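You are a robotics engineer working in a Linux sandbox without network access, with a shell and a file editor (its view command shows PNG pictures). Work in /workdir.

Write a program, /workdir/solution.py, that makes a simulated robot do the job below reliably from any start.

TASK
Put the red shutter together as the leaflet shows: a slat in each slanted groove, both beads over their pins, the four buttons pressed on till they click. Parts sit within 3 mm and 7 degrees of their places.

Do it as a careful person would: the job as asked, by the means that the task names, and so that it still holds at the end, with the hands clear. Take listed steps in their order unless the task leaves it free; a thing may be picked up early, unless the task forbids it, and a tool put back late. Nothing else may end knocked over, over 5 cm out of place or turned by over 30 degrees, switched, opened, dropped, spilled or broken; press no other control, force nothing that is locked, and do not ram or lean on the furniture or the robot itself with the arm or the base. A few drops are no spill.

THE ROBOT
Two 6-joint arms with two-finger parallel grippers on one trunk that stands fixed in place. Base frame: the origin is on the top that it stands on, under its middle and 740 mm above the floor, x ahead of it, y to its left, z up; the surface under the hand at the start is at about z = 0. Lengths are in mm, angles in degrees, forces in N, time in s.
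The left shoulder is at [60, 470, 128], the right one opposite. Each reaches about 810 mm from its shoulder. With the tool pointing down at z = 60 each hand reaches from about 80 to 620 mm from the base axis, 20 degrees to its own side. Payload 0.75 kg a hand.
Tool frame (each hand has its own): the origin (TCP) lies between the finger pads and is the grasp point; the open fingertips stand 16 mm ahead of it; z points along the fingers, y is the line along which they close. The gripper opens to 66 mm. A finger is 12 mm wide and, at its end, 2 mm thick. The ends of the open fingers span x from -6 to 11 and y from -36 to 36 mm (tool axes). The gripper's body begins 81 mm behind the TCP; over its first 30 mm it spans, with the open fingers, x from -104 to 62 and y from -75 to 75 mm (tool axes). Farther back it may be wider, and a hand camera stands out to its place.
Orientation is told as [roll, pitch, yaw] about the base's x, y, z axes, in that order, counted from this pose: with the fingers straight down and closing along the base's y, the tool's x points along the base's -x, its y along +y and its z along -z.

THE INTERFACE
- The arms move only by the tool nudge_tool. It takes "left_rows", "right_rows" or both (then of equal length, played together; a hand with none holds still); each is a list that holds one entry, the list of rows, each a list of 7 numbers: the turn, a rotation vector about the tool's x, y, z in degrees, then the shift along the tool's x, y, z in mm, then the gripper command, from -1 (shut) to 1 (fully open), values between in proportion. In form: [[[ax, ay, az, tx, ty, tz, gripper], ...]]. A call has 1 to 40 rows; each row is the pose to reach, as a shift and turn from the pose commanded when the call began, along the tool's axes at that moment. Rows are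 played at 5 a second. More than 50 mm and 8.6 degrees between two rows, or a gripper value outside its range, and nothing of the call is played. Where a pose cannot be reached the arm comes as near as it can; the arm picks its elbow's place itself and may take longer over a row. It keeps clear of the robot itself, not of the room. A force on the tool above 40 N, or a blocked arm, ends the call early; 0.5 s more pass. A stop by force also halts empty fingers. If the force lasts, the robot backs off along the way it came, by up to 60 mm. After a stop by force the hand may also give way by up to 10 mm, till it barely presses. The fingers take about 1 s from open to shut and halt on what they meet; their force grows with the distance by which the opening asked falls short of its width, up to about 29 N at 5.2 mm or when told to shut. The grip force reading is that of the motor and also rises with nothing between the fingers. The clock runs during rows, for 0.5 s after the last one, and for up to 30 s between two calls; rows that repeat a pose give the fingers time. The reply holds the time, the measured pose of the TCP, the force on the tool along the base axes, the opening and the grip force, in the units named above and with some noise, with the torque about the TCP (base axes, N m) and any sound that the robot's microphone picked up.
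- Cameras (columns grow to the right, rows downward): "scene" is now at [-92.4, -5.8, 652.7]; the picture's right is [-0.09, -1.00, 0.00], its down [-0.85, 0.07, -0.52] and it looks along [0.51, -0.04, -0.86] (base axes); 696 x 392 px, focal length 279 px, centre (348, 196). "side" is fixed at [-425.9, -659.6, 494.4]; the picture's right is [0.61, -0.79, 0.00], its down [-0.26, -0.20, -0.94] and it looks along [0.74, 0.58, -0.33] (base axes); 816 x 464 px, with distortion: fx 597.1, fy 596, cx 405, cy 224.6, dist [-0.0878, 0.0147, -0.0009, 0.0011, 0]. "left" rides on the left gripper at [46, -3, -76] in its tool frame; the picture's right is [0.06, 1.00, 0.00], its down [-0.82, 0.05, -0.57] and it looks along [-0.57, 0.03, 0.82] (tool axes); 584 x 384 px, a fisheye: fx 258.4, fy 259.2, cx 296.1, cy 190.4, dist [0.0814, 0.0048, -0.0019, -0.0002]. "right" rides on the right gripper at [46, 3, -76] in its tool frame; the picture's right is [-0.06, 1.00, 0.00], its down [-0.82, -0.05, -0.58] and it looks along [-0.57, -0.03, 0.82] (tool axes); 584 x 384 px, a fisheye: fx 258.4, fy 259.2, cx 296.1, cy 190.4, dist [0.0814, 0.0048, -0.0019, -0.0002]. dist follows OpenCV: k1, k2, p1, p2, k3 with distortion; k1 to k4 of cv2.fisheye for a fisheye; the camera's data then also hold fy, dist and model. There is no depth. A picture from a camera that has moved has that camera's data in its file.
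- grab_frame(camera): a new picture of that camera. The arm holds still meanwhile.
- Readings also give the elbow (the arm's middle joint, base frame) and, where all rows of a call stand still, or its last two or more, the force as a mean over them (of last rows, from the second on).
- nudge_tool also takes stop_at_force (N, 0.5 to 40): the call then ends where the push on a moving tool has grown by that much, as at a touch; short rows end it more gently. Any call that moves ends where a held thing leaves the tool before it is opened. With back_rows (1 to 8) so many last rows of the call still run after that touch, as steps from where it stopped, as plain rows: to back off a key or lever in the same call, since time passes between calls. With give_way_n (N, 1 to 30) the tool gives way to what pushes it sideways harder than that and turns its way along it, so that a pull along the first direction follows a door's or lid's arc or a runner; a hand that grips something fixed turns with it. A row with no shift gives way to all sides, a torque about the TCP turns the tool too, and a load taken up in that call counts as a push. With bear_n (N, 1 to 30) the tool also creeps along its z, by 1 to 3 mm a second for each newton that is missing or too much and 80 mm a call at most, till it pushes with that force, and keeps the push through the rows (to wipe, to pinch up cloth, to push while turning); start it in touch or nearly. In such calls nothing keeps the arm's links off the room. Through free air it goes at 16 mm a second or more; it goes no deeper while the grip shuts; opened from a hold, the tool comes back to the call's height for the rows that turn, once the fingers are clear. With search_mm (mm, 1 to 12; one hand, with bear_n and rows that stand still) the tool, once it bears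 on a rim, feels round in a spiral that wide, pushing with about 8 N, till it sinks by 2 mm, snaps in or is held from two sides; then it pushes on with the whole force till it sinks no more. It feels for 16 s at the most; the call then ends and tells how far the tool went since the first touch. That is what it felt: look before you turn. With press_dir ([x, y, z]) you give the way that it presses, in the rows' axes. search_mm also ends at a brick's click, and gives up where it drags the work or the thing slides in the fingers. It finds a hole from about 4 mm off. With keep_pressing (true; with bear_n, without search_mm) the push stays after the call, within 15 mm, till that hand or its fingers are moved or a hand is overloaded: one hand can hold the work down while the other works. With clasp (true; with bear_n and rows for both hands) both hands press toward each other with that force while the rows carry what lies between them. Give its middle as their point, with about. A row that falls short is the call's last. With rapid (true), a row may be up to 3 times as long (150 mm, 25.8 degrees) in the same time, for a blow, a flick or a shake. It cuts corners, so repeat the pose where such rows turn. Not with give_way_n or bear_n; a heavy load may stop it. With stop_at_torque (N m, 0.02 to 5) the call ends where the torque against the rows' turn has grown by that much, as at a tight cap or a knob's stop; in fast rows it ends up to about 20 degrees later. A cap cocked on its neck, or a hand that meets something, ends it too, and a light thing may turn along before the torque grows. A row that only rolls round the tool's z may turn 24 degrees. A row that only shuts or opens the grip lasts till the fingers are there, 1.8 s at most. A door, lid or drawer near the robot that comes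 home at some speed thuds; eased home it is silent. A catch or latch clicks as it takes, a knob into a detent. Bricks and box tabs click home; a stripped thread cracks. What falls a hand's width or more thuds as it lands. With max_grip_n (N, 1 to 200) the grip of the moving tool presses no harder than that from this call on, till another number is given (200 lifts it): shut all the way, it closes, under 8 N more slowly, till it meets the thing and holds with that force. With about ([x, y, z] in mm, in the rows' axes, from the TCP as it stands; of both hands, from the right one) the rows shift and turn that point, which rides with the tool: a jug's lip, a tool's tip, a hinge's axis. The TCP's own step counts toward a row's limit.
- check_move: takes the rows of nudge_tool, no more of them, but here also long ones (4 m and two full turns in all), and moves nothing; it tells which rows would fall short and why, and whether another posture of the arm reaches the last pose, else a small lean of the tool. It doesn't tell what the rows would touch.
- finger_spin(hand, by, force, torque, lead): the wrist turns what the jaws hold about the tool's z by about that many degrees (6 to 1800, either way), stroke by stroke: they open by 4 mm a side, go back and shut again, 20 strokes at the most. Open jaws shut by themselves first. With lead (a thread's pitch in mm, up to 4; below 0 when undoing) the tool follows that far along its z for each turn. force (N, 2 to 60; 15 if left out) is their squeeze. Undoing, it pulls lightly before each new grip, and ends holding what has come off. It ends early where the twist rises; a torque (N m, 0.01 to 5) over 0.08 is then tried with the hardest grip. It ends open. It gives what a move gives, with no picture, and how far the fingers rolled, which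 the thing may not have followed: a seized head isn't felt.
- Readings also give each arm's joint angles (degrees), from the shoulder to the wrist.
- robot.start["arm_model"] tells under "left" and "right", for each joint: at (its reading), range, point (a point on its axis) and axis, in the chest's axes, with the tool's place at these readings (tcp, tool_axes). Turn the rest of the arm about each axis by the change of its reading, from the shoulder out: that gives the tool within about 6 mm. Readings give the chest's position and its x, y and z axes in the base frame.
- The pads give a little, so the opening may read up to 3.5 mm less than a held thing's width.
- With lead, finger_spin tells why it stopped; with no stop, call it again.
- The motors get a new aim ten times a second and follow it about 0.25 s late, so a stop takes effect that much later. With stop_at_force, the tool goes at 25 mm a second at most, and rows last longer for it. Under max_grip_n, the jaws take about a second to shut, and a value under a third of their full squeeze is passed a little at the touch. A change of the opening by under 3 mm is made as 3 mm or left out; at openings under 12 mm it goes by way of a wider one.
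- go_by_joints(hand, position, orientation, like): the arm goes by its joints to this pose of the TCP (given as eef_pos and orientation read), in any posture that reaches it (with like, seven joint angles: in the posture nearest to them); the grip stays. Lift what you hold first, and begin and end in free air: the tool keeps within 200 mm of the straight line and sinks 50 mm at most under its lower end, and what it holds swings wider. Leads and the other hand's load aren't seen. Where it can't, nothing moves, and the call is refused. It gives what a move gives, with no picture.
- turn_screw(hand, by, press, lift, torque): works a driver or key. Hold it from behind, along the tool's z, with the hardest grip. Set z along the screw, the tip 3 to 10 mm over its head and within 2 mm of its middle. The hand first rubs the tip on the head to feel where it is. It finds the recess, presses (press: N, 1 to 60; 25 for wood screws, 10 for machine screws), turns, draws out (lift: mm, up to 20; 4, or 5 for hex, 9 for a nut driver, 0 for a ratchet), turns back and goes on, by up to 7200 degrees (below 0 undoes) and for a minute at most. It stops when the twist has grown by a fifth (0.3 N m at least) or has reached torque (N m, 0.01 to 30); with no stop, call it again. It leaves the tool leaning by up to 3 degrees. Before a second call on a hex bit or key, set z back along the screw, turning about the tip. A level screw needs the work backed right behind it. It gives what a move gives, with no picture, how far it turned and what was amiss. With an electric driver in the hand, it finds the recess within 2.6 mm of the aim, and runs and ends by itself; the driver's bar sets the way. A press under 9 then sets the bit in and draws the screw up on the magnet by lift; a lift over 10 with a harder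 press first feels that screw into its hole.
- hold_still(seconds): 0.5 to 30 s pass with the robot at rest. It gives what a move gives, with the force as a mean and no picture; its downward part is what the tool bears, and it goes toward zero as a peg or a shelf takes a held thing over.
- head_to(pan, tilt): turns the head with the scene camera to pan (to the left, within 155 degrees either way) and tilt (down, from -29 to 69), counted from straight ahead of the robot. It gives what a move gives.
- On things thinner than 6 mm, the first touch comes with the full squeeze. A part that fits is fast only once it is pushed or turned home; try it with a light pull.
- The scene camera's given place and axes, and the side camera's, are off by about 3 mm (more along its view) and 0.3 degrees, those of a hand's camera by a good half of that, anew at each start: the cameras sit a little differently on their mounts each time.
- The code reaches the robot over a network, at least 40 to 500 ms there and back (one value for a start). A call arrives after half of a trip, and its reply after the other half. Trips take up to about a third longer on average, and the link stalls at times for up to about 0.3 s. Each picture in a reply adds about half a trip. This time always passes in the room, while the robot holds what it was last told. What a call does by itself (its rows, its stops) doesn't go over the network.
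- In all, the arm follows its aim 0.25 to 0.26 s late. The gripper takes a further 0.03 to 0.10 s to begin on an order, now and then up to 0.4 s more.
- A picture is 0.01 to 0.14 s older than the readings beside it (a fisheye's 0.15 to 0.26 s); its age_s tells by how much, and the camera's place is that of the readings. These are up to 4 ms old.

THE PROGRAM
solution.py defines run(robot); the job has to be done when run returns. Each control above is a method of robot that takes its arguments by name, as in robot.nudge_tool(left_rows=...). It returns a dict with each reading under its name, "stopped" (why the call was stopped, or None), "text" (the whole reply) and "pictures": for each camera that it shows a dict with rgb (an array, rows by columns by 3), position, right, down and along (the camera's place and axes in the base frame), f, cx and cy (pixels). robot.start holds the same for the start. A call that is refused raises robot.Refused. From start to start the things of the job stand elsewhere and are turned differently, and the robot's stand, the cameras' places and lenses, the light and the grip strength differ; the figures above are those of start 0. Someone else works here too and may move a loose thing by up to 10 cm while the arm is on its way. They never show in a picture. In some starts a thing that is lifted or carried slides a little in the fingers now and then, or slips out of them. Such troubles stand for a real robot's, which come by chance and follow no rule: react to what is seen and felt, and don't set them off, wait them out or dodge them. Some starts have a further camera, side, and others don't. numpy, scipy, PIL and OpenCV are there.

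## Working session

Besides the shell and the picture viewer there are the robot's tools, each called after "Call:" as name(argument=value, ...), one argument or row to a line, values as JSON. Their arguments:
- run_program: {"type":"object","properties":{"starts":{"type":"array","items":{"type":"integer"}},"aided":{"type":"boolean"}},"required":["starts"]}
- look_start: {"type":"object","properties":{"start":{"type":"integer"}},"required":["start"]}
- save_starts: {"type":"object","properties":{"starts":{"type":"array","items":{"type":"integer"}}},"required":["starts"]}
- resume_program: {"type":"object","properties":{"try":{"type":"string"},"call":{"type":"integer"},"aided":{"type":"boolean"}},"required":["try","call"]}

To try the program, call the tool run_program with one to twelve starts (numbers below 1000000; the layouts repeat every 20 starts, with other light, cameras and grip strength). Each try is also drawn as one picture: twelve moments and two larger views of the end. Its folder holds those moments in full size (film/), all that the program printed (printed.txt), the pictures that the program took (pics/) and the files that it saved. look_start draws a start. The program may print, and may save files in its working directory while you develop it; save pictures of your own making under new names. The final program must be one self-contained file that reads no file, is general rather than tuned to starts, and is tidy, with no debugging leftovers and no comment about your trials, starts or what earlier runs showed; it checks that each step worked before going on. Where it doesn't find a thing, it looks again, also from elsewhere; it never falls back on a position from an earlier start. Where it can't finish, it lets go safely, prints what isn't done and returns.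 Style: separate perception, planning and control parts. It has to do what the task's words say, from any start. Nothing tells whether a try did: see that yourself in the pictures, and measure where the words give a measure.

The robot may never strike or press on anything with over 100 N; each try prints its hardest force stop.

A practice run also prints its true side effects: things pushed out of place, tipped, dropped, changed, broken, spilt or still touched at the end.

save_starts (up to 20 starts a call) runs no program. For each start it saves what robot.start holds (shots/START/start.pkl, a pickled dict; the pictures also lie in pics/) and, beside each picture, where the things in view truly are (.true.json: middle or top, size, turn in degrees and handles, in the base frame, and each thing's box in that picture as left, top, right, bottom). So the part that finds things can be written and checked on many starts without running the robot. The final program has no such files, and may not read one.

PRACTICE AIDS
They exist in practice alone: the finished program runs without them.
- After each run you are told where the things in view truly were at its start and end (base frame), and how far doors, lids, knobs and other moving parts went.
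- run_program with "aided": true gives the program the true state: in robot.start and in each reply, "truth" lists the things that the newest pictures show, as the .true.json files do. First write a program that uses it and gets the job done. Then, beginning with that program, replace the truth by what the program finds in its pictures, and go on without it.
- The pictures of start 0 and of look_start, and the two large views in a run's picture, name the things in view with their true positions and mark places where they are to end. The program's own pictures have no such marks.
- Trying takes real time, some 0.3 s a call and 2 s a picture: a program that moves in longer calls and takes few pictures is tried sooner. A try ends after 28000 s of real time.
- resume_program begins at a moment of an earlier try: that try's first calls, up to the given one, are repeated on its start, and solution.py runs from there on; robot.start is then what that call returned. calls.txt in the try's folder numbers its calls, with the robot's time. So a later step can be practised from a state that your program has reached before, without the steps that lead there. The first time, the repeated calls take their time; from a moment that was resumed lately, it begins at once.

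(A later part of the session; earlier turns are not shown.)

```bash
cd /workdir; cat src/g_arm.py src/h_job.py
```

```text
# ============================== control ==============================

class Link:
    """The robot, with its newest readings."""

    def __init__(self, robot):
        self.robot, self.reading, self.clicks = robot, dict(robot.start), 0
        self.chest = from_axes(np.array(robot.start["chest axes"]).T, robot.start["chest position"])

    def call(self, name, **arguments):
        try:
            reply = getattr(self.robot, name)(**arguments)
        except self.robot.Refused as refusal:
            raise Blocked(str(refusal)) from refusal
        self.reading.update(reply)
        self.clicks += "click" in reply["text"].lower()
        return reply

    def picture(self, camera):
        return View(self.call("grab_frame", camera=camera)["pictures"][camera])


class Friction:
    """How far each joint's aim has to lead it, from its load and the way it moves; learnt as the arm lands."""

    USUAL = np.array([[0, 0.14, 0, 0], [-0.1, 0.2, -0.15, 0.09], [-0.1, 0.2, -0.1, 0.03],
                      [0, 0.15, -0.2, 0], [0.05, 0.17, -0.2, 0], [0, 0.17, 0, 0]])
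    SPREAD, NOISE = np.array([0.08, 0.08, 0.03, 0.03]), 0.1

    def __init__(self):
        self.factors = self.USUAL.copy()
        self.doubt = np.tile(np.diag(self.SPREAD ** 2), (6, 1, 1))

    @staticmethod
    def terms(loads, way):
        return np.stack([np.ones(6), way, loads, way * np.abs(loads)], 1)

    def lead(self, loads, way):
        return (self.factors * self.terms(loads, way)).sum(1)

    def learn(self, loads, way, lead):
        surprise = np.clip(lead - self.lead(loads, way), -0.3, 0.3)
        for j, terms in enumerate(self.terms(loads, way)):
            if way[j]:
                self.doubt[j, :2, :2] += np.eye(2) * 0.012 ** 2
                gain = self.doubt[j] @ terms / (terms @ self.doubt[j] @ terms + self.NOISE ** 2)
                self.factors[j] += gain * surprise[j]
                self.doubt[j] -= np.outer(gain, terms @ self.doubt[j])


class Arm:
    """One arm: `model` is the arm as its readings tell it, `chain` as it truly is."""

    STIFFNESS = np.radians([43, 265, 227, 10, 37, 10])          # N m a degree

    def __init__(self, link, side):
        self.link, self.side = link, side
        self.aim, self.aim_known = self.read(), False
        mount = inv(self.aim) @ View(link.robot.start["pictures"][side]).place
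        self.model = self.chain = Chain(link.reading["arm_model"][side], link.chest, mount)
        self.friction = Friction()
        self.opening, self.part, self.held = self.width(), None, None

    def value(self, name):
        return self.link.reading[f"{self.side}_{name}"]

    def read(self):
        return tool_pose(self.value("eef_pos"), self.value("orientation"))

    def width(self):
        return self.value("width")

    def gap(self):
        return max(self.opening, self.width())

    def joints(self, read=None):
        rough = np.array(self.value("joint angles"))[JOINTS]
        exact = self.model.solve(self.read() if read is None else read, rough)
        return rough if exact is None or np.abs(exact - rough).max() > 3 else exact

    def place(self):
        return self.chain.forward(self.joints())

    def look(self):
        view = self.link.picture(self.side)
        view.joints = self.joints(view.place @ inv(self.model.mount))
        self.locate(view)
        return view

    def locate(self, view):
        view.tool = self.chain.forward(view.joints)
        view.place = view.tool @ self.chain.mount

    def aim_for(self, q, way=np.zeros(6), push=None):
        """The aim that brings the joints there, moving that way; push is a point and a force to bring to bear on it."""
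        aim = q + self.friction.lead(self.model.loads(q), way)
        if push is not None:
            _, axes, points = self.chain.frames(q)
            aim = aim + (np.cross(push[0] - points, push[1]) * axes).sum(1) / 1000 / self.STIFFNESS
        return self.model.forward(aim)

    def renew_aim(self):
        """Sets the aim afresh to where the arm is; for free air."""
        aim = self.aim_for(self.joints())
        angles = Rotation.from_matrix(aim[:3, :3] @ DOWN).as_euler("xyz", degrees=True)
        self.link.call("go_by_joints", hand=self.side, position=aim[:3, 3].tolist(), orientation=angles.tolist(),
                       like=list(self.value("joint angles")))
        self.aim, self.aim_known = aim, True

    def play(self, aims, **options):
        """Plays these aims, one a row. Tells whether all of them were played."""
        grip = float(np.clip(self.opening / 33 - 1, -1, 1))
        for first in range(0, len(aims), 40):
            some = aims[first:first + 40]
            steps = [inv(self.aim) @ aim for aim in some]
            rows = [[*turn_of(step).tolist(), *step[:3, 3].tolist(), grip] for step in steps]
            reply = self.link.call("nudge_tool", **{f"{self.side}_rows": [rows]}, **options)
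            self.aim = some[-1]
            if reply["stopped"] or "short by" in reply["text"]:
                self.aim, self.aim_known = self.aim_for(self.joints()), False
                return False
        return True

    def paced(self, path, pace):
        """The path cut into rows of at most so many millimetres, with a gentle start and end."""
        poses = [self.chain.forward(q) for q in path]
        steps = np.array([gap(a, b) for a, b in zip(poses, poses[1:])])
        costs = np.maximum(np.linalg.norm(steps[:, :3], axis=1) / pace, np.linalg.norm(steps[:, 3:], axis=1) / 6.5)
        marks = np.r_[0, np.cumsum(costs + 1e-6)]
        shares = np.r_[0.5, np.ones(int(np.ceil(max(marks[-1] - 1.1, 0)))), 0.4, 0.2]
        stops = np.r_[0, np.cumsum(shares)] / shares.sum() * marks[-1]
        return np.stack([np.interp(stops, marks, joint) for joint in np.transpose(path)], 1)

    def follow(self, path, pace=38.0, free=True, **options):
        """Goes along a path of postures, each joint's aim leading it by its friction."""
        rows = self.paced(path, pace)
        changes = np.diff(rows, axis=0)
        moves = np.abs(changes).sum(0) > 0.07
        ways = np.sign(changes) * moves
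        aims = [self.aim_for(q, way) for q, way in zip([rows[0], *rows[1:], rows[-1]], [ways[0], *ways, ways[-1]])]
        done = self.play(aims, **options)
        if done and free:
            read, loads = self.joints(), self.model.loads(rows[-1])
            slid = np.abs(rows[-1] - rows[max(-5, -len(rows))]) > 0.5
            aimed = self.model.solve(self.aim, read)
            if self.aim_known and aimed is not None:
                self.friction.learn(loads, ways[-1] * slid, aimed - read)
        return done

    def grip(self, opening, rows=2):
        self.opening = opening
        self.play([self.aim] * rows)


class Job:
    """The steps of the leaflet."""

    def __init__(self, robot):
        self.link = Link(robot)
        self.arms = [Arm(self.link, side) for side in ("left", "right")]
        self.bench = Bench(View(robot.start["pictures"]["scene"]), self.arms)
        self.planner = Planner(self.bench)

    # ---- moves

    def go(self, arm, target):
        goal = arm.chain.posture(target) if np.shape(target) == (4, 4) else target
        if goal is None:
            raise Blocked("out of reach")
        if not arm.aim_known:
            arm.renew_aim()
        if not arm.follow(self.planner.space(arm).route(arm.joints(), goal, [self.planner.rest(arm)])):
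            raise Blocked("the arm was stopped on its way")

    def straight(self, arm, *targets, pace=10.0, **options):
        path, space = [arm.joints()], self.planner.space(arm)
        for target in targets:
            leg = space.line(path[-1], target)
            if leg is None:
                raise Blocked("out of reach")
            path += leg[1:]
        return arm.follow(path, pace, **options)

    def park(self, arm):
        rest = self.planner.rest(arm)
        if np.abs(arm.joints() - rest).max() > 6:
            self.go(arm, rest)

    def line_up(self, arm, place, ends, within):
        """Brings the held part to this pose, till its ends are within so much along its axes."""
        for _ in range(4):
            off = apply(inv(place) @ arm.place() @ arm.held, ends) - ends
            if (np.abs(off) < within).all():
                return
            self.straight(arm, place @ inv(arm.held))

    # ---- getting ready

    def prepare(self):
        if not self.bench.find_frame(View(self.link.robot.start["pictures"]["scene"])):
            raise Blocked("the frame is not to be seen")
        self.link.call("head_to", pan=0, tilt=62)
        for arm in self.arms:
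            self.park(arm)
        self.bench.find_frame(self.link.picture("scene"))
        for arm in self.arms:
            self.calibrate(arm)
            self.park(arm)
        self.search("slat", "bead", "button")

    def calibrate(self, arm):
        side = np.sign(arm.chain.shoulder[1])
        for x, y, z, roll, pitch, yaw in ((-50, 130, 190, 0, 0, -30), (-70, 90, 130, -25, 0, 0), (-80, 140, 140, 0, -25, -80),
                                          (-20, 170, 130, 10, 20, 10), (-130, 110, 140, -15, -20, -20)):
            tool = self.bench.frame @ tool_pose((x, side * y, z), (side * roll, pitch, side * yaw))
            if self.planner.space(arm).allows(tool, 25) is not None:
                self.go(arm, tool)
                self.bench.see_frame(arm, arm.look())

    def search(self, *kinds):
        """Looks for the parts that are not accounted for: with the scene camera, then closely with a hand's."""
        for arm in self.arms:
            self.park(arm)
        scene = self.link.picture("scene")
        for kind in kinds:
            visited = []
            for hint in self.bench.hints(scene, kind):
                point = hint.place[:3, 3]
                if self.bench.lacking(kind) and self.bench.is_new(hint) and all(norm(point - p) > 50 for p in visited):
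                    visited.append(point)
                    self.look_for(kind, point, hint.place[:3, 0 if kind == "bead" else 1])
                    print("look", kind, point, self.bench.lacking(kind))

    def look_for(self, kind, point, across):
        try:
            arm, posture = self.planner.viewpoint(point, across)
            self.park(self.planner.other(arm))
            arm.opening = WIDE
            self.go(arm, posture)
        except Blocked:
            return
        self.bench.find(arm, arm.look(), kind, point)

    # ---- taking a part

    def check_grip(self, arm):
        if not -4 < arm.width() - SIZES[arm.part.kind][1] < 3:
            part, arm.part = arm.part, None
            raise Missing(f"the {part.kind} is not in the fingers")

    def take(self, part, way):
        arm, held = way.arm, hold(part.kind, way.lean)
        self.park(self.planner.other(arm))
        part.place = part.place @ way.spin
        arm.opening = OPENINGS[part.kind]
        for _ in range(4):
            before = part.place
            self.go(arm, lifted(before, LOOK_FROM) @ inv(held))
            if not self.bench.see_loose(arm, arm.look(), part):
                raise Missing(f"the {part.kind} is not where it was")
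            if norm(gap(before, part.place)[:3]) < 8:
                break
        self.straight(arm, lifted(part.place, 26) @ inv(held), part.place @ inv(held))
        arm.grip(0)
        arm.part, arm.held = part, inv(arm.place()) @ part.place
        arm.held[:3, :3], arm.held[1, 3] = held[:3, :3], 0
        self.check_grip(arm)
        self.straight(arm, shifted(arm.place(), Z * 45))
        self.check_grip(arm)

    def pass_slat(self, giver, way):
        taker, taken = way.arm, hold("slat", way.lean) @ turned((0, 180, 0))
        place = self.planner.meeting(giver, taker, giver.held, taken)
        self.go(giver, place @ inv(giver.held))
        self.check_grip(giver)
        self.bench.see_held(giver, giver.look())
        place = giver.place() @ giver.held
        taker.opening = 40
        self.go(taker, place @ inv(taken) @ pose((0, 0, -LOOK_FROM)))
        view = taker.look()
        view.fingers_in_front = False
        fit = fit_in(view, SLAT_SHAPE, place, [4, 4, 4, 1, 1, 1], (14, 10, 7, 5, 3, 2), tries=40)
        print("   meeting", fit.count, fit.share, gap(place, fit.place))
        if fit.share > LIKELY and fit.count > 30:
            place = fit.place
        self.straight(taker, place @ inv(taken))
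        taker.grip(0)
        print("   widths", giver.width(), taker.width())
        taker.part, taker.held = giver.part, hold("slat", way.lean)
        self.check_grip(taker)
        giver.grip(40)
        giver.part = None
        self.straight(giver, giver.place() @ pose((0, 0, -LOOK_FROM)))
        self.check_grip(taker)
        self.park(giver)

    # ---- putting a part in its place

    def sight(self, arm, seat):
        """Looks at the frame and the held part; gives the seat's pose as seen from here."""
        self.check_grip(arm)
        view = arm.look()
        frame = self.bench.see_frame(arm, view)
        self.bench.see_held(arm, view)
        return (self.bench.frame if frame is None else frame) @ seat

    def let_go(self, arm, seat, up=45):
        part = arm.part
        arm.grip(RELEASES[part.kind])
        arm.part, part.place, part.seat = None, self.bench.frame @ seat, seat
        self.straight(arm, shifted(arm.place(), part.place[:3, 2] * up))
        arm.grip(60)
        off = self.bench.see_seated(arm, arm.look(), part, seat)
        print("   seated", None if off is None else (off[:3, 3], turn_of(off)))

    def insert(self, arm, seat, ends, within, above, entered, low):
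        self.go(arm, lifted(self.bench.frame @ seat, above + 8) @ inv(arm.held))
        for attempt in range(5):
            place = self.sight(arm, seat)
            self.line_up(arm, lifted(place, above), ends, within)
            e = inv(place) @ arm.place() @ arm.held; print("   above", e[:3, 3], turn_of(e), gap(hold(arm.part.kind, 0), arm.held))
            self.straight(arm, lifted(place, entered) @ pose(OFF.pop(0) if OFF else (0, 0, 0)) @ inv(arm.held), pace=4, free=False)
            e = inv(place) @ arm.place() @ arm.held; print("   read", e[:3, 3], turn_of(e), arm.value("wrist_force"))
            place = self.sight(arm, seat)
            heights = apply(inv(place) @ arm.place() @ arm.held, ends)[:, 2] - ends[:, 2]
            e = inv(place) @ arm.place() @ arm.held; print("   seen", e[:3, 3], turn_of(e), heights)
            if heights.max() < entered + 3.5:
                self.straight(arm, lifted(place, low) @ inv(arm.held), pace=5, free=False)
                e = inv(place) @ arm.place() @ arm.held; print("   low", e[:3, 3], turn_of(e), arm.value("wrist_force"))
                return
            self.straight(arm, shifted(arm.place(), place[:3, 2] * (above - entered + 4)), free=False)
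        raise Blocked(f"the {arm.part.kind} does not go in")

    def put_slat(self, arm, seat):
        self.insert(arm, seat, np.array([[79, 0, -18], [-79, 0, -18]]), (0.5, 1.2, 2), 47, 31, 22)
        self.let_go(arm, seat)

    def put_bead(self, arm, seat):
        ends = np.array([[130, 0, 0], [-130, 0, 0]])
        for attempt in range(5):
            aside = pose((-np.sign(seat[0, 3]) * 50, 0, 36))
            self.go(arm, self.bench.frame @ aside @ seat @ inv(arm.held))
            place = self.sight(arm, seat)
            self.straight(arm, lifted(place, 34) @ inv(arm.held), lifted(place, 26) @ inv(arm.held))
            self.line_up(arm, lifted(place, 26), ends, (0.7, 0.7, 2))
            e = inv(place) @ arm.place() @ arm.held; print("   above", e[:3, 3], turn_of(e), gap(hold(arm.part.kind, 0), arm.held))
            self.straight(arm, lifted(place, 13) @ inv(arm.held), pace=4, free=False)
            e = inv(place) @ arm.place() @ arm.held; print("   read", e[:3, 3], turn_of(e), arm.value("wrist_force"))
            self.bench.see_held(arm, arm.look())
            heights = apply(inv(place) @ arm.place() @ arm.held, ends)[:, 2]
            e = inv(place) @ arm.place() @ arm.held; print("   seen", e[:3, 3], turn_of(e), heights)
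            if heights.max() < 17:
                self.straight(arm, lifted(place, 2) @ inv(arm.held), pace=5, free=False)
                e = inv(place) @ arm.place() @ arm.held; print("   low", e[:3, 3], turn_of(e), arm.value("wrist_force"))
                return self.let_go(arm, seat)
            self.straight(arm, shifted(arm.place(), Z * 22), free=False)
        raise Blocked("the bead does not go over its pins")

    def put_button(self, arm, seat):
        self.go(arm, lifted(self.bench.frame @ seat, 24) @ inv(arm.held))
        place = self.sight(arm, seat)
        self.line_up(arm, lifted(place, 15), np.array([[0, 0, -8]]), (0.5, 0.5, 2))
        e = inv(place) @ arm.place() @ arm.held; print("   above", e[:3, 3], turn_of(e), gap(hold("button", 0), arm.held))
        self.straight(arm, lifted(place, 3) @ inv(arm.held), pace=3, free=False)
        clicks = self.link.clicks
        for force in (4, 8, 12, 16, 20, 25, 30):
            q = arm.chain.solve(place @ inv(arm.held), arm.joints())
            q = arm.joints()
            way = np.sign(np.linalg.solve(arm.chain.jacobian(q)[1], [0, 0, -1, 0, 0, 0])) * [0, 1, 1, 0, 0, 0]
            arm.play([arm.aim_for(q, way, (place[:3, 3], -Z * force))] * 2)
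            e = inv(place) @ arm.place() @ arm.held; print("   press", force, e[:3, 3], turn_of(e), arm.value("wrist_force"))
            if self.link.clicks > clicks:
                break
        arm.play([arm.aim_for(arm.joints())] * 2)
        place = self.sight(arm, seat)
        e = inv(place) @ arm.place() @ arm.held; print("   seen", e[:3, 3], turn_of(e), gap(hold("button", 0), arm.held))
        self.let_go(arm, seat, 35)

    def step(self, kind, seats):
        part, seat, take, put = self.planner.choose(kind, seats)
        print(kind, part.place[:3, 3], "->", seat[:3, 3], take.arm.side, take.lean, put.arm.side, put.lean)
        self.take(part, take)
        if put.arm is not take.arm:
            self.pass_slat(take.arm, put)
        {"slat": self.put_slat, "bead": self.put_bead, "button": self.put_button}[kind](put.arm, seat @ put.spin)
        return seat


OFF = []
```

```bash
cd /workdir; cat hooks.py dev.py exp7.py exp8.py t9.py truth.py; ls runs; cat runs/014_start7/printed.txt | head -150
```

```text
# ---- dev hooks
import pickle,time
np.set_printoptions(precision=2,suppress=True,linewidth=200)
LOG=[]
def note(*a): LOG.append(a)
_call=Link.call
def call(self,name,**k):
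    self.n=getattr(self,'n',0)+1
    r=_call(self,name,**k)
    extra=[l for l in r['text'].split('\n') if not l.startswith(('clock','left_','right_','chest','head pan','stops so far')) and 'joints allow' not in l] if name!='grab_frame' else []
    if extra or r.get('stopped'): print('  [%d]'%self.n,name,r.get('stopped'),' | '.join(extra)[:300])
    note('call',self.n,name,k,{a:b for a,b in r.items() if a not in('pictures','text','truth')}); return r
Link.call=call
_pic=Link.picture
def picture(self,camera):
    v=_pic(self,camera); self.p=getattr(self,'p',-1)+1; v.n=self.p; note('pic',v.n,self.n); v.camera=camera; return v
Link.picture=picture
_fit=fit_shape
def fit_shape(view,shape,seen,spread,reaches=(8,5,3,2),pivot=None,blockers=()):
    f=_fit(view,shape,seen,spread,reaches,pivot,blockers)
    name=[k for k,v in globals().items() if v is shape and k.endswith('SHAPE')]
    note('fit',getattr(view,'n',-1),getattr(view,'camera','scene'),name[0] if name else '?',seen,spread,reaches,pivot,[(b.place,2*b.half) for b in blockers],f.seen,f.count,f.share,view.place.copy(),getattr(view,'joints',None),f.covariance)
    return f
_learn=Friction.learn
def learn(self,loads,way,lead):
    note('land',id(self),loads,way,lead,self.lead(loads,way)); _learn(self,loads,way,lead)
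Friction.learn=learn
def dump(): pickle.dump(LOG,open('log.pkl','wb'))
def run(robot):
    import traceback
    try: go(robot)
    except Exception: print(traceback.format_exc()[-900:])
    finally: dump()
import glob,pickle,sys
exec(''.join(open(f).read() for f in sorted(glob.glob('/workdir/src/*.py'))))
np.set_printoptions(precision=2,suppress=True,linewidth=220)
def save(n,rgb): cv2.imwrite('/workdir/v/'+n+'.png',np.ascontiguousarray(np.clip(rgb,0,255).astype(np.uint8)[...,::-1]))
def overlay(view,items,s=2,blockers=()):
    im=cv2.resize(view.rgb,None,fx=s,fy=s,interpolation=cv2.INTER_CUBIC).clip(0,255).astype(np.uint8)
    for shape,seen in items:
        idx,px,n,cr=shape.visible(view,seen,blockers)
        if not len(idx): continue
        off,found,hid=find_edges(view,px,n,cr,shape.paint,2)
        for p,o,f,h in zip(px,off,found,hid):
            col=(0,255,0) if f and abs(o)<.8 else ((0,128,255) if h else (255,255,0))
            cv2.circle(im,tuple(np.round((p+.5)*s-.5).astype(int)),1,col,-1)
    return im
def grid(ims,cols):
    ims=list(ims)
    while len(ims)%cols: ims.append(np.zeros_like(ims[0]))
    return np.vstack([np.hstack(ims[i:i+cols]) for i in range(0,len(ims),cols)])
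class FakeRobot:
    class Refused(Exception): pass
    def __init__(s,k):
        import truth; s.start=truth.start(k)
import json,os
def rundir(r): return sorted(glob.glob('/workdir/runs/%03d_*'%r))[0] if isinstance(r,int) else '/workdir/runs/'+r
def loadlog(r): return pickle.load(open(rundir(r)+'/log.pkl','rb'))
def picfiles(r): return [f for f in sorted(glob.glob(rundir(r)+'/pics/*.png'),key=lambda f:int(os.path.basename(f).split('_')[0])) if not os.path.basename(f).startswith('000')]
def loadview(r,n):
    f=picfiles(r)[n]
    d=json.load(open(f[:-4]+'.json')); d['rgb']=cv2.imread(f)[...,::-1]
    return View(d)
def showfits(r,ns,s=1.5,cols=3,name='a',crop=None):
    L=loadlog(r); ims=[]
    for n in ns:
        v=loadview(r,n); im=cv2.resize(v.rgb,None,fx=s,fy=s,interpolation=cv2.INTER_CUBIC).clip(0,255).astype(np.uint8)
        for l in L:
            if l[0]=='fit' and l[1]==n and l[3] in globals():
                shape=globals()[l[3]]; idx,px,nr,cr=shape.visible(v,l[9],[Box(a,b) for a,b in l[8]])
                if not len(idx): continue
                off,found,hid=find_edges(v,px,nr,cr,shape.paint,2)
                for p,o,f,h in zip(px,off,found,hid):
                    col=(0,255,0) if f and abs(o)<.8 else ((0,128,255) if h else (255,255,0))
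                    cv2.circle(im,tuple(np.round((p+.5)*s-.5).astype(int)),1,col,-1)
        if crop: im=im[int(crop[1]*s):int(crop[3]*s),int(crop[0]*s):int(crop[2]*s)].copy()
        cv2.putText(im,str(n),(5,18),0,.6,(0,255,255),2); ims.append(im)
    h=max(i.shape[0] for i in ims); w=max(i.shape[1] for i in ims)
    save(name,grid([np.pad(i,((0,h-i.shape[0]),(0,w-i.shape[1]),(0,0))) for i in ims],cols))
def bestfits(r,shape):
    best={}
    for l in loadlog(r):
        if l[0]=='fit' and l[3]==shape and l[2]!='scene' and (l[1] not in best or l[11]*min(l[10],30)>best[l[1]][11]*min(best[l[1]][10],30)): best[l[1]]=l
    return best
def zoom(v,shape,seen,blockers=(),half=None,size=300,text='',dots=True):
    c=v.pixels(seen[:3,3]); half=half or max(20,int(258*20/norm(seen[:3,3]))); s=size/(2*half)
    M=np.array([[s,0,size/2-s*c[0]],[0,s,size/2-s*c[1]]]); im=cv2.warpAffine(v.rgb,M,(size,size),flags=cv2.INTER_CUBIC).clip(0,255).astype(np.uint8)
    idx,px,nr,cr=shape.visible(v,seen,blockers)
    if len(idx) and dots:
        off,found,hid=find_edges(v,px,nr,cr,shape.paint,2)
        for p,o,f,h in zip(px,off,found,hid):
            cv2.circle(im,tuple(np.round(M@np.r_[p,1]).astype(int)),2,(0,255,0) if f and abs(o)<.8 else ((0,128,255) if h else (255,255,0)),-1)
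    cv2.putText(im,text,(5,18),0,.55,(0,255,255),2); return im
def calls(r,p0,p1,side=None):
    L=loadlog(r); pic={l[1]:l[2] for l in L if l[0]=='pic'}
    for l in L:
        if l[0]=='call' and pic[p0]<=l[1]<=pic.get(p1,1e9):
            k,rep=l[3],l[4]
            if l[2]=='grab_frame': print(l[1],'pic',[n for n in pic if pic[n]==l[1]],k); continue
            for s in ('left','right'):
                if s+'_rows' in k or k.get('hand')==s: print(l[1],l[2],s,len(k[s+'_rows'][0]) if s+'_rows' in k else '',rep['clock'],rep[s+'_eef_pos'],rep[s+'_orientation'],'F',rep[s+'_wrist_force'],'w',rep[s+'_width'],rep[s+'_grasp_force'],rep['stopped'] or '')
def go(robot):
    J=Job(robot); J.prepare()
    for a in J.arms: print(a.calibration.values[:21])
    for kind in SEATS:
        seats=list(SEATS[kind])
        while seats:
            seat=J.step(kind,seats[:1] if kind=='slat' else seats); seats=[s for s in seats if s is not seat]
    for a in J.arms: J.park(a)
def go(robot):
    J=Job(robot); J.prepare()
    for kind in ('bead','button'):
        seats=list(SEATS[kind])
        while seats:
            seat=J.step(kind,seats); seats=[s for s in seats if s is not seat]
    for a in J.arms: J.park(a)
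from dev import *
import truth,time,sys
def setup(k):
    J=Job(FakeRobot(k)); J.bench.find_frame(View(J.link.reading['pictures']['scene'])); T=truth.things(k)
    J.bench.frame=pose((np.array(J.bench.frame[:3,3])-[40,20,0]).__truediv__(50).round()*50+[40,20,0])
    sl=np.array([t['centre'] for t in T if 'shutter slat' in t['name']])
    for side in (sl[sl[:,1]>0],sl[sl[:,1]<0]):
        side=side[np.argsort(side[:,1])]; d=side[-1]-side[0]
        for c in side: J.bench.parts.append(Part('slat',pose(c,(0,0,np.degrees(np.arctan2(-d[0],d[1]))))))
    for t in T:
        if 'bead' in t['name']: J.bench.parts.append(Part('bead',pose(np.array(t['centre'])-[0,0,.5],(0,0,t['yaw']))))
        if 'button' in t['name']: J.bench.parts.append(Part('button',pose(t['centre'])))
    return J
if __name__=='__main__':
  for k in range(20):
    J=setup(k); out=[]; t=time.time()
    for kind in SEATS:
        seats=list(SEATS[kind])
        while seats:
            try: part,seat,a,b=J.planner.choose(kind,seats[:1] if kind=='slat' else seats)
            except Blocked as e: out.append('!!'+str(e)); seats=seats[1:]; continue
            seats=[s for s in seats if s is not seat]; part.seat=seat; part.place=J.bench.frame@seat
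            out.append(f"{a.arm.side[0]}{a.lean}{b.arm.side[0].upper()+str(b.lean) if a.arm is not b.arm else ''}({min(a.merit,b.merit):.0f})")
        out.append('|')
    print(k,' '.join(out),round(time.time()-t))
import json,glob,pickle,numpy as np
def things(s):
    th={}
    for f in glob.glob(f'/workdir/shots/{s}/pics/*.true.json'):
        for t in json.load(open(f))['things']:
            th[(t['name'],tuple(t['centre']))]=t
    return [th[k] for k in sorted(th)]
def start(s): return pickle.load(open(f'/workdir/shots/{s}/start.pkl','rb'))
if __name__=='__main__':
  for s in range(20):
    T=things(s)
    g=lambda n:[t for t in T if n in t['name']]
    sl=np.array([t['centre'] for t in g('shutter slat')])
    out=[]
    for side in (sl[sl[:,1]>0],sl[sl[:,1]<0]):
        side=side[np.argsort(side[:,1])]; d=side[-1]-side[0]
        out.append((len(side),side.mean(0)[:2].round().tolist(),round(np.degrees(np.arctan2(-d[0],d[1]))),round(np.hypot(d[0],d[1])/(len(side)-1),1)))
    print(s,'F',[(t['centre'][:2],t['yaw']) for t in g('frame')],'B',[(t['centre'][:2],t['yaw']) for t in g('bead')][:1],out,[tuple(int(v) for v in t['centre'][:2]) for t in g('button')], set(t['name'] for t in T)-{'cover bead','shutter slat','wooden button','red shutter frame'})
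002_start1
003_start0
004_start0
005_start0
006_start0
007_start0
007_start3
008_start0
009_start0
010_start0
011_start0
012_start0
012_start2
013_start0
013_start2
014_start0
014_start2
014_start7
look slat [362.36 307.36  24.  ] 7
look slat [376.5  373.87  24.  ] 5
look slat [ 381.14 -399.03   24.  ] 2
look slat [ 411.14 -335.75   24.  ] 1
look slat [ -39.   -599.95   24.  ] 1
look slat [ 266.64 -599.69   24.  ] 1
look slat [201.92 622.58  24.  ] 1
look slat [281.76 624.07  24.  ] 1
look slat [ 399.61 -501.86   24.  ] 1
look bead [151.14   5.18  16.5 ] 0
look button [  64. -286.    8.] 3
look button [ 216. -284.    8.] 2
look button [196. 408.   8.] 2
look button [146. 208.   8.] 2
look button [76. 44.  8.] 1
look button [468. 344.   8.] 1
bead [203.01   3.25  16.45] -> [86.5  0.  55.5] right 0 right 0
   above [ 0.09 -0.41 26.88] [-0.28  0.02 -0.06] [ 1.26 -0.06 -1.65  0.    0.26  0.15]
   read [ 1.08 -0.39 21.76] [-0.5  -0.48 -0.11] [2.2, 1.3, 16.4]
   seen [ 0.98 -0.32 20.17] [-0.49  0.31 -0.16] [19.47 20.88]
   above [ 0.36 -0.11 25.58] [ 0.07  0.13 -0.14] [ 1.36 -0.1  -0.44 -0.22  1.27  0.16]
   read [ 0.85 -0.42 21.73] [-0.44 -0.25 -0.11] [2.8, 1.5, 16.2]
   seen [ 0.86 -0.27 19.87] [-0.44  0.39 -0.11] [18.99 20.75]
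   above [-0.6  -0.2  24.97] [ 0.01 -0.   -0.08] [ 1.52 -0.04  0.86 -0.26  2.42  0.09]
   read [-1.42 -1.11 13.79] [-0.18 -0.   -0.02] [0.9, 1.2, 3.0]
   seen [-1.36 -0.84 12.15] [-0.18  0.33  0.01] [11.4  12.91]
   low [-1.16 -0.98  2.45] [ 0.12  0.12 -0.02] [1.1, 1.1, 3.5]
   seated (array([0.48, 1.12, 0.44]), array([ 1.55,  0.11, -0.12]))
bead [152.7    5.85  16.21] -> [-86.5   0.   55.5] right 0 right 0
   above [-0.01  0.02 26.58] [-0.26 -0.07 -0.17] [ 2.33 -0.6   0.38 -0.52  0.28  0.57]
   read [-1.27 -1.19 13.32] [-0.13  0.02 -0.1 ] [0.5, 0.0, 3.9]
   seen [-1.16 -0.8  12.75] [-0.13  0.26  0.11] [12.17 13.34]
   low [-1.06 -0.81  2.12] [-0.01  0.14 -0.03] [1.1, 0.0, 2.1]
   seated (array([1.2 , 0.33, 2.23]), array([ 0.75,  0.23, -0.18]))
button [  63.12 -284.5     9.03] -> [  86.5 -130.    68. ] right 0 right 0
   above [-0.67 -1.11 14.87] [-0.06  0.12 -0.04] [0.56 0.   0.01 0.   0.   0.  ]
   press 4 [-0.86 -0.68  1.36] [-0.05  0.02 -0.06] [2.7, 1.9, 5.6]
   press 8 [-0.84 -0.68  0.16] [-0.05 -0.08 -0.05] [5.7, 5.3, 14.3]
   press 12 [-2.15 -0.82 -4.32] [-0.13  0.12 -0.03] [5.5, 4.2, 13.7]
   press 16 [-2.26 -0.85 -4.71] [-0.24  0.03  0.08] [4.6, 4.1, 22.8]
   press 20 [-2.26 -0.85 -4.71] [-0.24  0.03  0.08] [4.3, 2.9, 27.0]
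   press 25 [-2.24 -0.85 -4.71] [-0.24 -0.07  0.09] [5.8, 5.9, 32.4]
  [134] nudge_tool stopped in row 2 (right hand): the force on the tool passed its limit at 40 N (the readings are from after the stop); the commanded pose is now the measured one stops so far: 1, the hardest at 40 N | stopped in row 2 (right hand): the force on the tool passed its limit at 40 N (the readings are from after the stop); the commanded pose is now the measured one
   press 30 [-2.11 -0.81 -4.42] [-0.14 -0.08 -0.02] [3.8, 3.2, 4.3]
  [135] nudge_tool None stops so far: 1, the hardest at 40 N
   seen [-2.06 -0.62 -4.26] [-0.15 -0.16 -0.11] [0.56 0.   0.01 0.   0.   0.  ]
  [137] nudge_tool None stops so far: 1, the hardest at 40 N
  [138] nudge_tool None stops so far: 1, the hardest at 40 N
  [139] nudge_tool None stops so far: 1, the hardest at 40 N
   seated (array([-0.81,  0.56, -1.29]), array([-0.01, -0.17, -0.  ]))
button [ 217.39 -282.8     7.26] -> [ -86.5 -130.    68. ] right 0 right 0
  [141] go_by_joints None stops so far: 1, the hardest at 40 N
  [142] nudge_tool None stops so far: 1, the hardest at 40 N
  [144] nudge_tool None stops so far: 1, the hardest at 40 N
  [145] nudge_tool None stops so far: 1, the hardest at 40 N
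  [146] nudge_tool None stops so far: 1, the hardest at 40 N
  [147] nudge_tool None stops so far: 1, the hardest at 40 N
  [149] nudge_tool None stops so far: 1, the hardest at 40 N
   above [ 0.19  0.42 15.52] [ 0.09 -0.09  0.22] [ 0.28  0.   -0.27  0.    0.    0.  ]
  [150] nudge_tool None stops so far: 1, the hardest at 40 N
  [151] nudge_tool None stops so far: 1, the hardest at 40 N
   press 4 [-0.31 -1.58  1.96] [-0.26  0.01 -0.2 ] [2.1, 2.9, 3.8]
  [152] nudge_tool None stops so far: 1, the hardest at 40 N
   press 8 [-1.58 -1.32 -2.26] [-0.14  0.3  -0.28] [1.5, 4.4, 5.4]
  [153] nudge_tool None heard: snap | stops so far: 1, the hardest at 40 N
   press 12 [-1.69 -1.29 -3.85] [-0.24  0.2  -0.27] [0.1, 0.4, 13.0]
  [154] nudge_tool None stops so far: 1, the hardest at 40 N
   press 16 [-1.69 -1.29 -3.95] [-0.24  0.2  -0.27] [2.3, 3.4, 24.7]
  [155] nudge_tool None stops so far: 1, the hardest at 40 N
   press 20 [-1.65 -1.35 -4.06] [-0.14  0.2  -0.27] [3.3, 3.6, 27.6]
  [156] nudge_tool None stops so far: 1, the hardest at 40 N
   press 25 [-1.64 -1.37 -4.05] [-0.24  0.2  -0.27] [1.1, -0.2, 30.5]
  [157] nudge_tool stopped in row 2 (right hand): the force on the tool passed its limit at 40 N (the readings are from after the stop); the commanded pose is now the measured one stops so far: 2, the hardest at 40 N | stopped in row 2 (right hand): the force on the tool passed its limit at 40 N (the readings are from after the stop); the commanded pose is now the measured one
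   press 30 [-1.7  -1.27 -3.96] [-0.14  0.2  -0.27] [-1.3, -2.0, 1.5]
  [158] nudge_tool None stops so far: 2, the hardest at 40 N
   seen [-1.43 -1.03 -3.01] [ 0.04 -2.3  -1.62] [ 0.01  0.24 -1.12 -0.18 -2.5   1.35]
  [160] nudge_tool None stops so far: 2, the hardest at 40 N
  [161] nudge_tool None stops so far: 2, the hardest at 40 N
  [162] nudge_tool None stops so far: 2, the hardest at 40 N
   seated (array([-0.81,  0.2 , -2.55]), array([-0.1, -0.1,  0. ]))
button [73.2  45.94  6.66] -> [-86.5 130.   68. ] left -14 left -14
  [164] go_by_joints None stops so far: 2, the hardest at 40 N
  [165] nudge_tool None stops so far: 2, the hardest at 40 N
  [166] nudge_tool None stops so far: 2, the hardest at 40 N
Traceback (most recent call last):
  File "solution.py", line 1479, in run
    try: go(robot)
         ~~^^^^^^^
  File "solution.py", line 1487, in go
    seat=J.step(kind,seats); seats=[s for s in seats if s is not seat]
  File "solution.py", line 1440, in step
    self.take(part, take)
    ~~~~~~~~~^^^^^^^^^^^^
  File "solution.py", line 1318, in take
    raise Missing(f"the {part.kind} is not where it was")
<run_path>.Missing: the button is not where it was
```

View /workdir/start0/pics/000_scene.png

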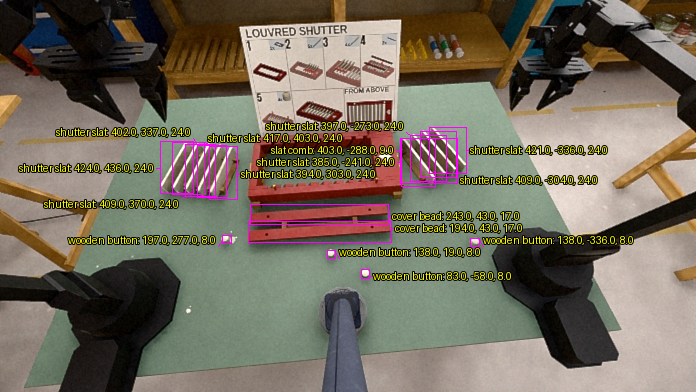

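```bash
cd /workdir; ls runs/014_start7 runs/014_start7/film; ls v | head -50; cat runs/011_start0/printed.txt | head -120; cat runs/013_start0/printed.txt | head -60
```

```text
runs/014_start7:
calls.txt
film
film.png
log.pkl
pics
printed.txt
solution.py

runs/014_start7/film:
00_0s.png
01_16s.png
02_43s.png
03_61s.png
04_75s.png
05_120s.png
06_156s.png
07_215s.png
08_262s.png
09_309s.png
10_383s.png
11_441s.png
a.png
b.png
ba.pkl
m0.png
m1.png
m2.png
m3.png
obs3.pkl
obs4.pkl
z.png
[-0.34  0.15 -0.13  1.02  1.83 -0.71  0.   -0.07  0.05 -0.35 -0.03  0.   -0.86  0.95 -0.47 -0.11  0.03  0.04 -5.36  1.31  0.02]
[-1.27 -0.49  0.31  3.3  -0.07 -1.73  0.    0.04 -0.05 -0.    0.26  0.    0.71 -0.64 -2.06  0.05 -0.04 -0.05  2.34  3.45  0.03]
slat [ 411.15 -304.66   24.  ] -> [   0.   -108.5    32.12] right 0 right 0
   above [-0.4   0.06 47.29] [-0.01 -0.    0.04] [-0.48 -1.24 -2.84 -0.   -0.69  0.01]
   read [ 0.31  0.8  32.13] [-0.07  0.14  0.1 ] [-7.6, -6.9, 1.2]
   seen [ 0.81  0.4  31.88] [-0.13 -0.49 -0.13] [32.55 31.21]
   low [ 1.38  0.28 22.73] [-0.26 -0.42  0.  ] [-4.9, -5.7, 2.0]
   seated (array([ 0.18, -0.05, -0.73]), array([ 0.01,  0.29, -0.06]))
slat [ 398.96 -272.92   24.  ] -> [  0.   -75.5   32.12] right 0 right 0
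   above [-0.    0.97 47.34] [ 0.14 -0.07  0.06] [-1.25 -0.31 -2.96 -0.   -0.85 -0.15]
   read [ 4.27  1.89 34.33] [ 0.19 -0.41  0.51] [-4.1, -6.4, 3.7]
   seen [ 4.64  2.22 35.41] [ 0.17 -2.1   0.76] [38.31 32.52]
   above [ 0.93  0.25 47.55] [ 0.09 -0.21  0.23] [-1.76 -0.02 -4.05  0.   -2.93 -0.42]
   read [ 3.72  2.02 34.29] [ 0.14 -0.71  0.54] [-3.2, -4.5, 4.1]
   seen [ 3.65  1.86 35.37] [ 0.11 -2.3   0.48] [38.55 32.22]
   above [-0.43  0.2  46.86] [ 0.01 -0.02  0.02] [-1.7  -0.11 -5.35  0.01 -4.81 -0.38]
   read [-0.66 -0.08 31.55] [-0.26 -0.09 -0.13] [-5.1, -6.7, 0.8]
   seen [-0.46  0.1  31.34] [-0.27 -0.18 -0.2 ] [31.6  31.09]
   low [ 0.78  0.39 23.  ] [ 0.01 -0.21  0.19] [-4.0, -4.9, 1.4]
   seated (array([ 0.23, -0.15, -0.74]), array([0.04, 0.36, 0.02]))
slat [ 386.78 -241.18   24.  ] -> [  0.   -42.5   32.12] right 0 right 0
   above [ 0.96 -0.46 46.95] [-0.07 -0.04 -0.07] [-0.12 -0.19 -0.57 -0.   -0.46 -0.19]
   read [ 2.32  1.36 34.32] [-0.14 -0.53  0.25] [-4.6, -8.2, 4.0]
   seen [ 2.42  1.35 36.08] [-0.14 -2.51  0.46] [39.55 32.64]
   above [ 0.03 -0.36 47.05] [-0.28 -0.01  0.19] [-0.5   0.05 -2.22  0.   -2.63 -0.54]
   read [ 0.6  -0.01 31.12] [-0.13 -0.1   0.25] [-5.5, -6.0, 1.8]
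   seen [ 0.64 -0.35 31.05] [-0.18 -0.76 -0.02] [32.11 30.  ]
   low [ 0.17  0.32 23.3 ] [ 0.02 -0.16  0.07] [-2.6, -4.2, 1.9]
   seated (array([ 0.21, -0.22, -1.18]), array([ 0.07,  0.28, -0.01]))
slat [420.26 402.62  24.  ] -> [ 0.   -9.5  32.12] left 0 right 0
   meeting 10 0.1694915254237288 [ 1.15 -0.13 -1.43  0.03  0.11  0.02]
   widths 5.9 5.9
   above [-0.26 -0.18 46.47] [-0.1   0.09 -0.09] [-1.55 -0.18  0.76 -0.   -1.31 -0.2 ]
   read [ 0.7   2.99 33.04] [0.47 0.06 0.08] [-4.6, -7.0, 3.7]
   seen [ 0.69  3.15 32.32] [ 0.46 -0.4   0.19] [32.87 31.77]
   low [ 1.02  3.92 22.68] [ 0.65 -0.15  0.23] [-6.0, -7.6, 2.2]
   seated None
slat [411.23 369.78  24.  ] -> [ 0.   23.5  32.12] left 0 right 0
   meeting 12 0.20689655172413793 [ 0.88 -0.14 -1.69  0.02 -0.16  0.02]
   widths 5.9 5.9
   above [-0.19  0.27 47.27] [-0.01  0.09  0.11] [-1.53 -0.06  1.37 -0.   -0.86 -0.18]
   read [-0.24  0.68 31.71] [0.07 0.19 0.1 ] [-6.0, -9.9, 2.4]
   seen [-0.02  0.73 31.35] [0.13 0.07 0.34] [31.25 31.46]
   low [-0.32  1.11 23.26] [ 0.21 -0.07  0.49] [-5.0, -7.9, 2.6]
   seated None
slat [165.93 684.48  24.  ] -> [ 0.   56.5  32.12] left 20 left 20
Traceback (most recent call last):
  File "solution.py", line 1383, in run
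    try: go(robot)
         ~~^^^^^^^
  File "solution.py", line 1392, in go
    seat=J.step(kind,seats[:1] if kind=='slat' else seats); seats=[s for s in seats if s is not seat]
  File "solution.py", line 1344, in step
    self.take(part, take)
    ~~~~~~~~~^^^^^^^^^^^^
  File "solution.py", line 1239, in take
    raise Missing(f"the {part.kind} is not where it was")
<run_path>.Missing: the slat is not where it was

left [ 60.  -6. 114.  -6.  27. 149.] 565 0.96 [-6.9  -1.27 -0.51  0.04  0.05  0.11]
left [ 75.  25.  76. -40.  71. 127.] 390 0.93 [-7.49 -1.74  1.03 -0.19  0.02  0.07]
left [ 25.  -2. 130.  70.  52. -35.] 567 0.9 [-5.46 -1.76  0.07 -0.08 -0.17  0.11]
left [ 76.  40.  60. -42.  94.  36.] 435 0.87 [-7.2  -1.87  1.01 -0.2  -0.04  0.08]
left [ 36.   9. 100.  33.  42. -74.] 463 0.96 [-6.87 -2.41 -0.02 -0.05 -0.01  0.  ]
left [  38.   16.   87.   11.   67. -129.] 501 0.96 [-6.96 -2.07  0.16 -0.17 -0.39  0.04]
left [  42.   32.   78.   41.   48. -101.] 267 0.87 [-7.04 -2.57  1.21 -0.2  -0.28  0.06]
left [  47.   20.  100.   52.   23. -134.] 295 0.89 [-7.05 -2.65  0.4  -0.13 -0.2   0.11]
left [44. 24. 73. 23. 68. 58.] 497 0.97 [-7.31 -2.02  0.7  -0.18 -0.1  -0.01]
left [ 63.  41.  46. -30.  92.  28.] 253 0.95 [-7.23 -1.6   1.4  -0.13  0.14  0.1 ]
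left [ 46.  32.  55.  23.  77. 149.] 495 0.98 [-7.7  -2.32  0.84 -0.25 -0.05 -0.07]
left [ 41.  11. 101.  39.  40.  -4.] 300 0.95 [-6.22 -2.53 -0.27 -0.2  -0.05 -0.16]
left [59.  9. 96.  8. 35. 69.] 489 0.9 [-6.85 -1.58 -0.06 -0.13 -0.07  0.06]
left [46. 30. 78. 30. 46. -8.] 236 0.89 [-6.58 -2.17  0.62 -0.29 -0.12 -0.06]
left [  60.   17.   92.   -9.   51. -135.] 303 0.9 [-7.61 -2.33  0.19 -0.24  0.08  0.05]
left [59. 15. 93.  7. 40. 67.] 462 0.95 [-6.94 -1.69  0.47 -0.07 -0.07  0.11]
left [ 59.   9.  95.  -9.  52. 136.] 391 0.98 [-7.24 -1.68  0.24 -0.12  0.04  0.04]
left [ 39.   5. 115.  50.  35.  16.] 454 0.96 [-6.84 -1.65  0.08 -0.05 -0.02  0.07]
left [ 39.  45.  44.  19.  97. -17.] 439 0.96 [-7.07 -2.48  1.03 -0.23 -0.33  0.01]
left [ 78.   7. 120. -88.  28.   6.] 344 0.96 [-8.02 -2.47  0.2  -0.17  0.08  0.03]
left [ 71.  30.  76. -40.  65.  93.] 291 0.96 [-7.19 -1.75  1.03 -0.18 -0.05  0.05]
left [ 80.   6. 109. -52.  48. 160.] 415 0.8 [-7.25 -2.18 -0.17 -0.07 -0.1   0.01]
left [ 48.  33.  77.  48.  42. 140.] 326 0.91 [-7.66 -2.25  0.67 -0.4  -0.13  0.04]
left [34. 15. 86. 34. 69. 35.] 564 0.95 [-6.89 -2.19  0.39 -0.12 -0.09  0.01]
left [  24.    7.   97.   33.   63. -124.] 635 0.93 [-6.49 -2.32 -0.06  0.01 -0.26  0.07]
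left [  57.   10.   95.   -2.   36. -146.] 570 0.94 [-7.32 -1.86 -0.23 -0.24  0.07  0.09]
left [ 31.   8. 110.  51.  46. -48.] 506 0.94 [-6.21 -2.13  0.37 -0.1  -0.07 -0.04]
left [ 51.  19.  86. -15.  53. 109.] 218 0.97 [-6.94 -1.63  0.84 -0.27 -0.18 -0.04]
left [ 46.  17.  93. -14.  47.  -0.] 234 0.92 [-6.46 -1.48 -0.05 -0.04 -0.34 -0.03]
left [ 55.   6. 104.  -5.  42. 157.] 313 0.92 [-7.15 -1.61  0.05 -0.05  0.08  0.09]
left [ 42. -12. 116.  12.  50. -77.] 556 0.99 [-7.23 -1.88 -0.67  0.14 -0.01 -0.  ]
left [ 19.   6. 101.  45.  71. 114.] 401 0.98 [-6.75 -2.41 -0.21 -0.16 -0.06  0.04]
left [ 31.  10. 115.  87.  35. 109.] 518 0.94 [-6.11 -2.22  0.16 -0.18 -0.29  0.18]
left [ 38.  12.  96.  11.  45. -73.] 577 0.96 [-6.96 -2.19 -0.39 -0.02 -0.2   0.08]
right [ 77.  22.  80. -31.  61.  21.] 468 0.92 [ 1.01  0.67 -0.58 -0.04  0.08  0.04]
right [  66.   19.  103.  -81.   23. -135.] 433 0.95 [-0.2   0.44 -0.32 -0.21  0.25  0.03]
right [ 63.  11.  87. -10.  62. -40.] 428 0.93 [ 0.42  0.08 -0.34 -0.02  0.2   0.05]
right [ 68.  31.  73.  -5.  43. -19.] 260 0.94 [ 1.11  0.05 -0.7  -0.13  0.06  0.01]
right [ 54.  42.  37.   1. 108. 102.] 329 0.92 [ 0.3   0.55 -0.84  0.03  0.15  0.01]
right [52. 41. 50. 17. 73. 61.] 363 0.94 [ 0.67 -0.09 -1.47 -0.09 -0.13 -0.02]
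right [ 38.  25.  76.  19.  64. -28.] 494 0.95 [-0.03 -0.27 -1.34 -0.13 -0.02 -0.05]
right [ 50.   1. 109.  26.  28. 128.] 467 0.81 [ 0.22 -0.43  0.32 -0.26  0.12 -0.09]
right [60. 38. 56. 10. 59. 36.] 303 0.92 [ 0.69  0.1  -0.93 -0.15  0.1   0.  ]
right [ 66.  23.  79. -34.  65. 166.] 320 0.98 [ 0.41 -0.08 -0.71 -0.1   0.16  0.01]
right [ 65.  23.  75. -13.  73. -18.] 440 0.94 [ 0.33  0.25 -0.72  0.02  0.19  0.06]
right [ 35.  40.  43.  31.  85. 135.] 505 0.97 [ 0.48 -0.02 -1.09 -0.26 -0.29 -0.11]
right [ 68.  18.  94. -41.  39.   4.] 386 0.93 [ 0.5  -0.33 -0.3  -0.09  0.16  0.06]
right [ 72.  12. 115. -95.  29. -54.] 520 0.94 [-0.96  0.18 -0.51 -0.28  0.42  0.08]
right [  65.   27.   70.  -36.   78. -131.] 468 0.93 [ 0.32 -0.03 -1.02 -0.22  0.31  0.04]
right [ 52.  41.  54.  20.  83. -70.] 347 0.92 [ 0.6   0.52 -1.35 -0.12  0.12 -0.  ]
right [  40.   29.   73.   22.   58. -124.] 472 0.92 [ 0.29 -0.25 -0.99 -0.16 -0.13 -0.1 ]
right [ 46.  39.  54.  21.  97. 103.] 316 0.98 [ 0.4   0.34 -0.56 -0.06 -0.15 -0.08]
right [ 63.  35.  62. -10.  72.  12.] 346 0.97 [ 0.28  0.04 -1.38  0.03  0.12  0.1 ]
right [  78.   32.   60.  -34.   75. -137.] 410 0.96 [ 0.92  0.37 -0.84 -0.24  0.26  0.02]
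right [  76.   12.  109.  -82.   36. -123.] 534 0.94 [-0.54  0.56 -0.46 -0.13  0.31  0.09]
right [60. 36. 63. -7. 47. 73.] 235 0.97 [ 0.37 -0.55 -0.99 -0.18  0.07 -0.01]
right [  40.   23.   84.   23.   49. -127.] 479 0.94 [ 0.3  -0.35 -0.68 -0.21 -0.16 -0.06]
right [ 62.  16. 100. -30.  30. -71.] 425 0.87 [ 0.22 -0.09 -0.21 -0.11  0.26  0.08]
right [ 66.  44.  47. -11.  66.  35.] 296 0.94 [ 0.92  0.17 -1.1  -0.15  0.07  0.  ]
right [  50.   26.   78.   -1.   66. -143.] 304 0.91 [ 0.28 -0.07 -0.58 -0.21 -0.14  0.04]
```

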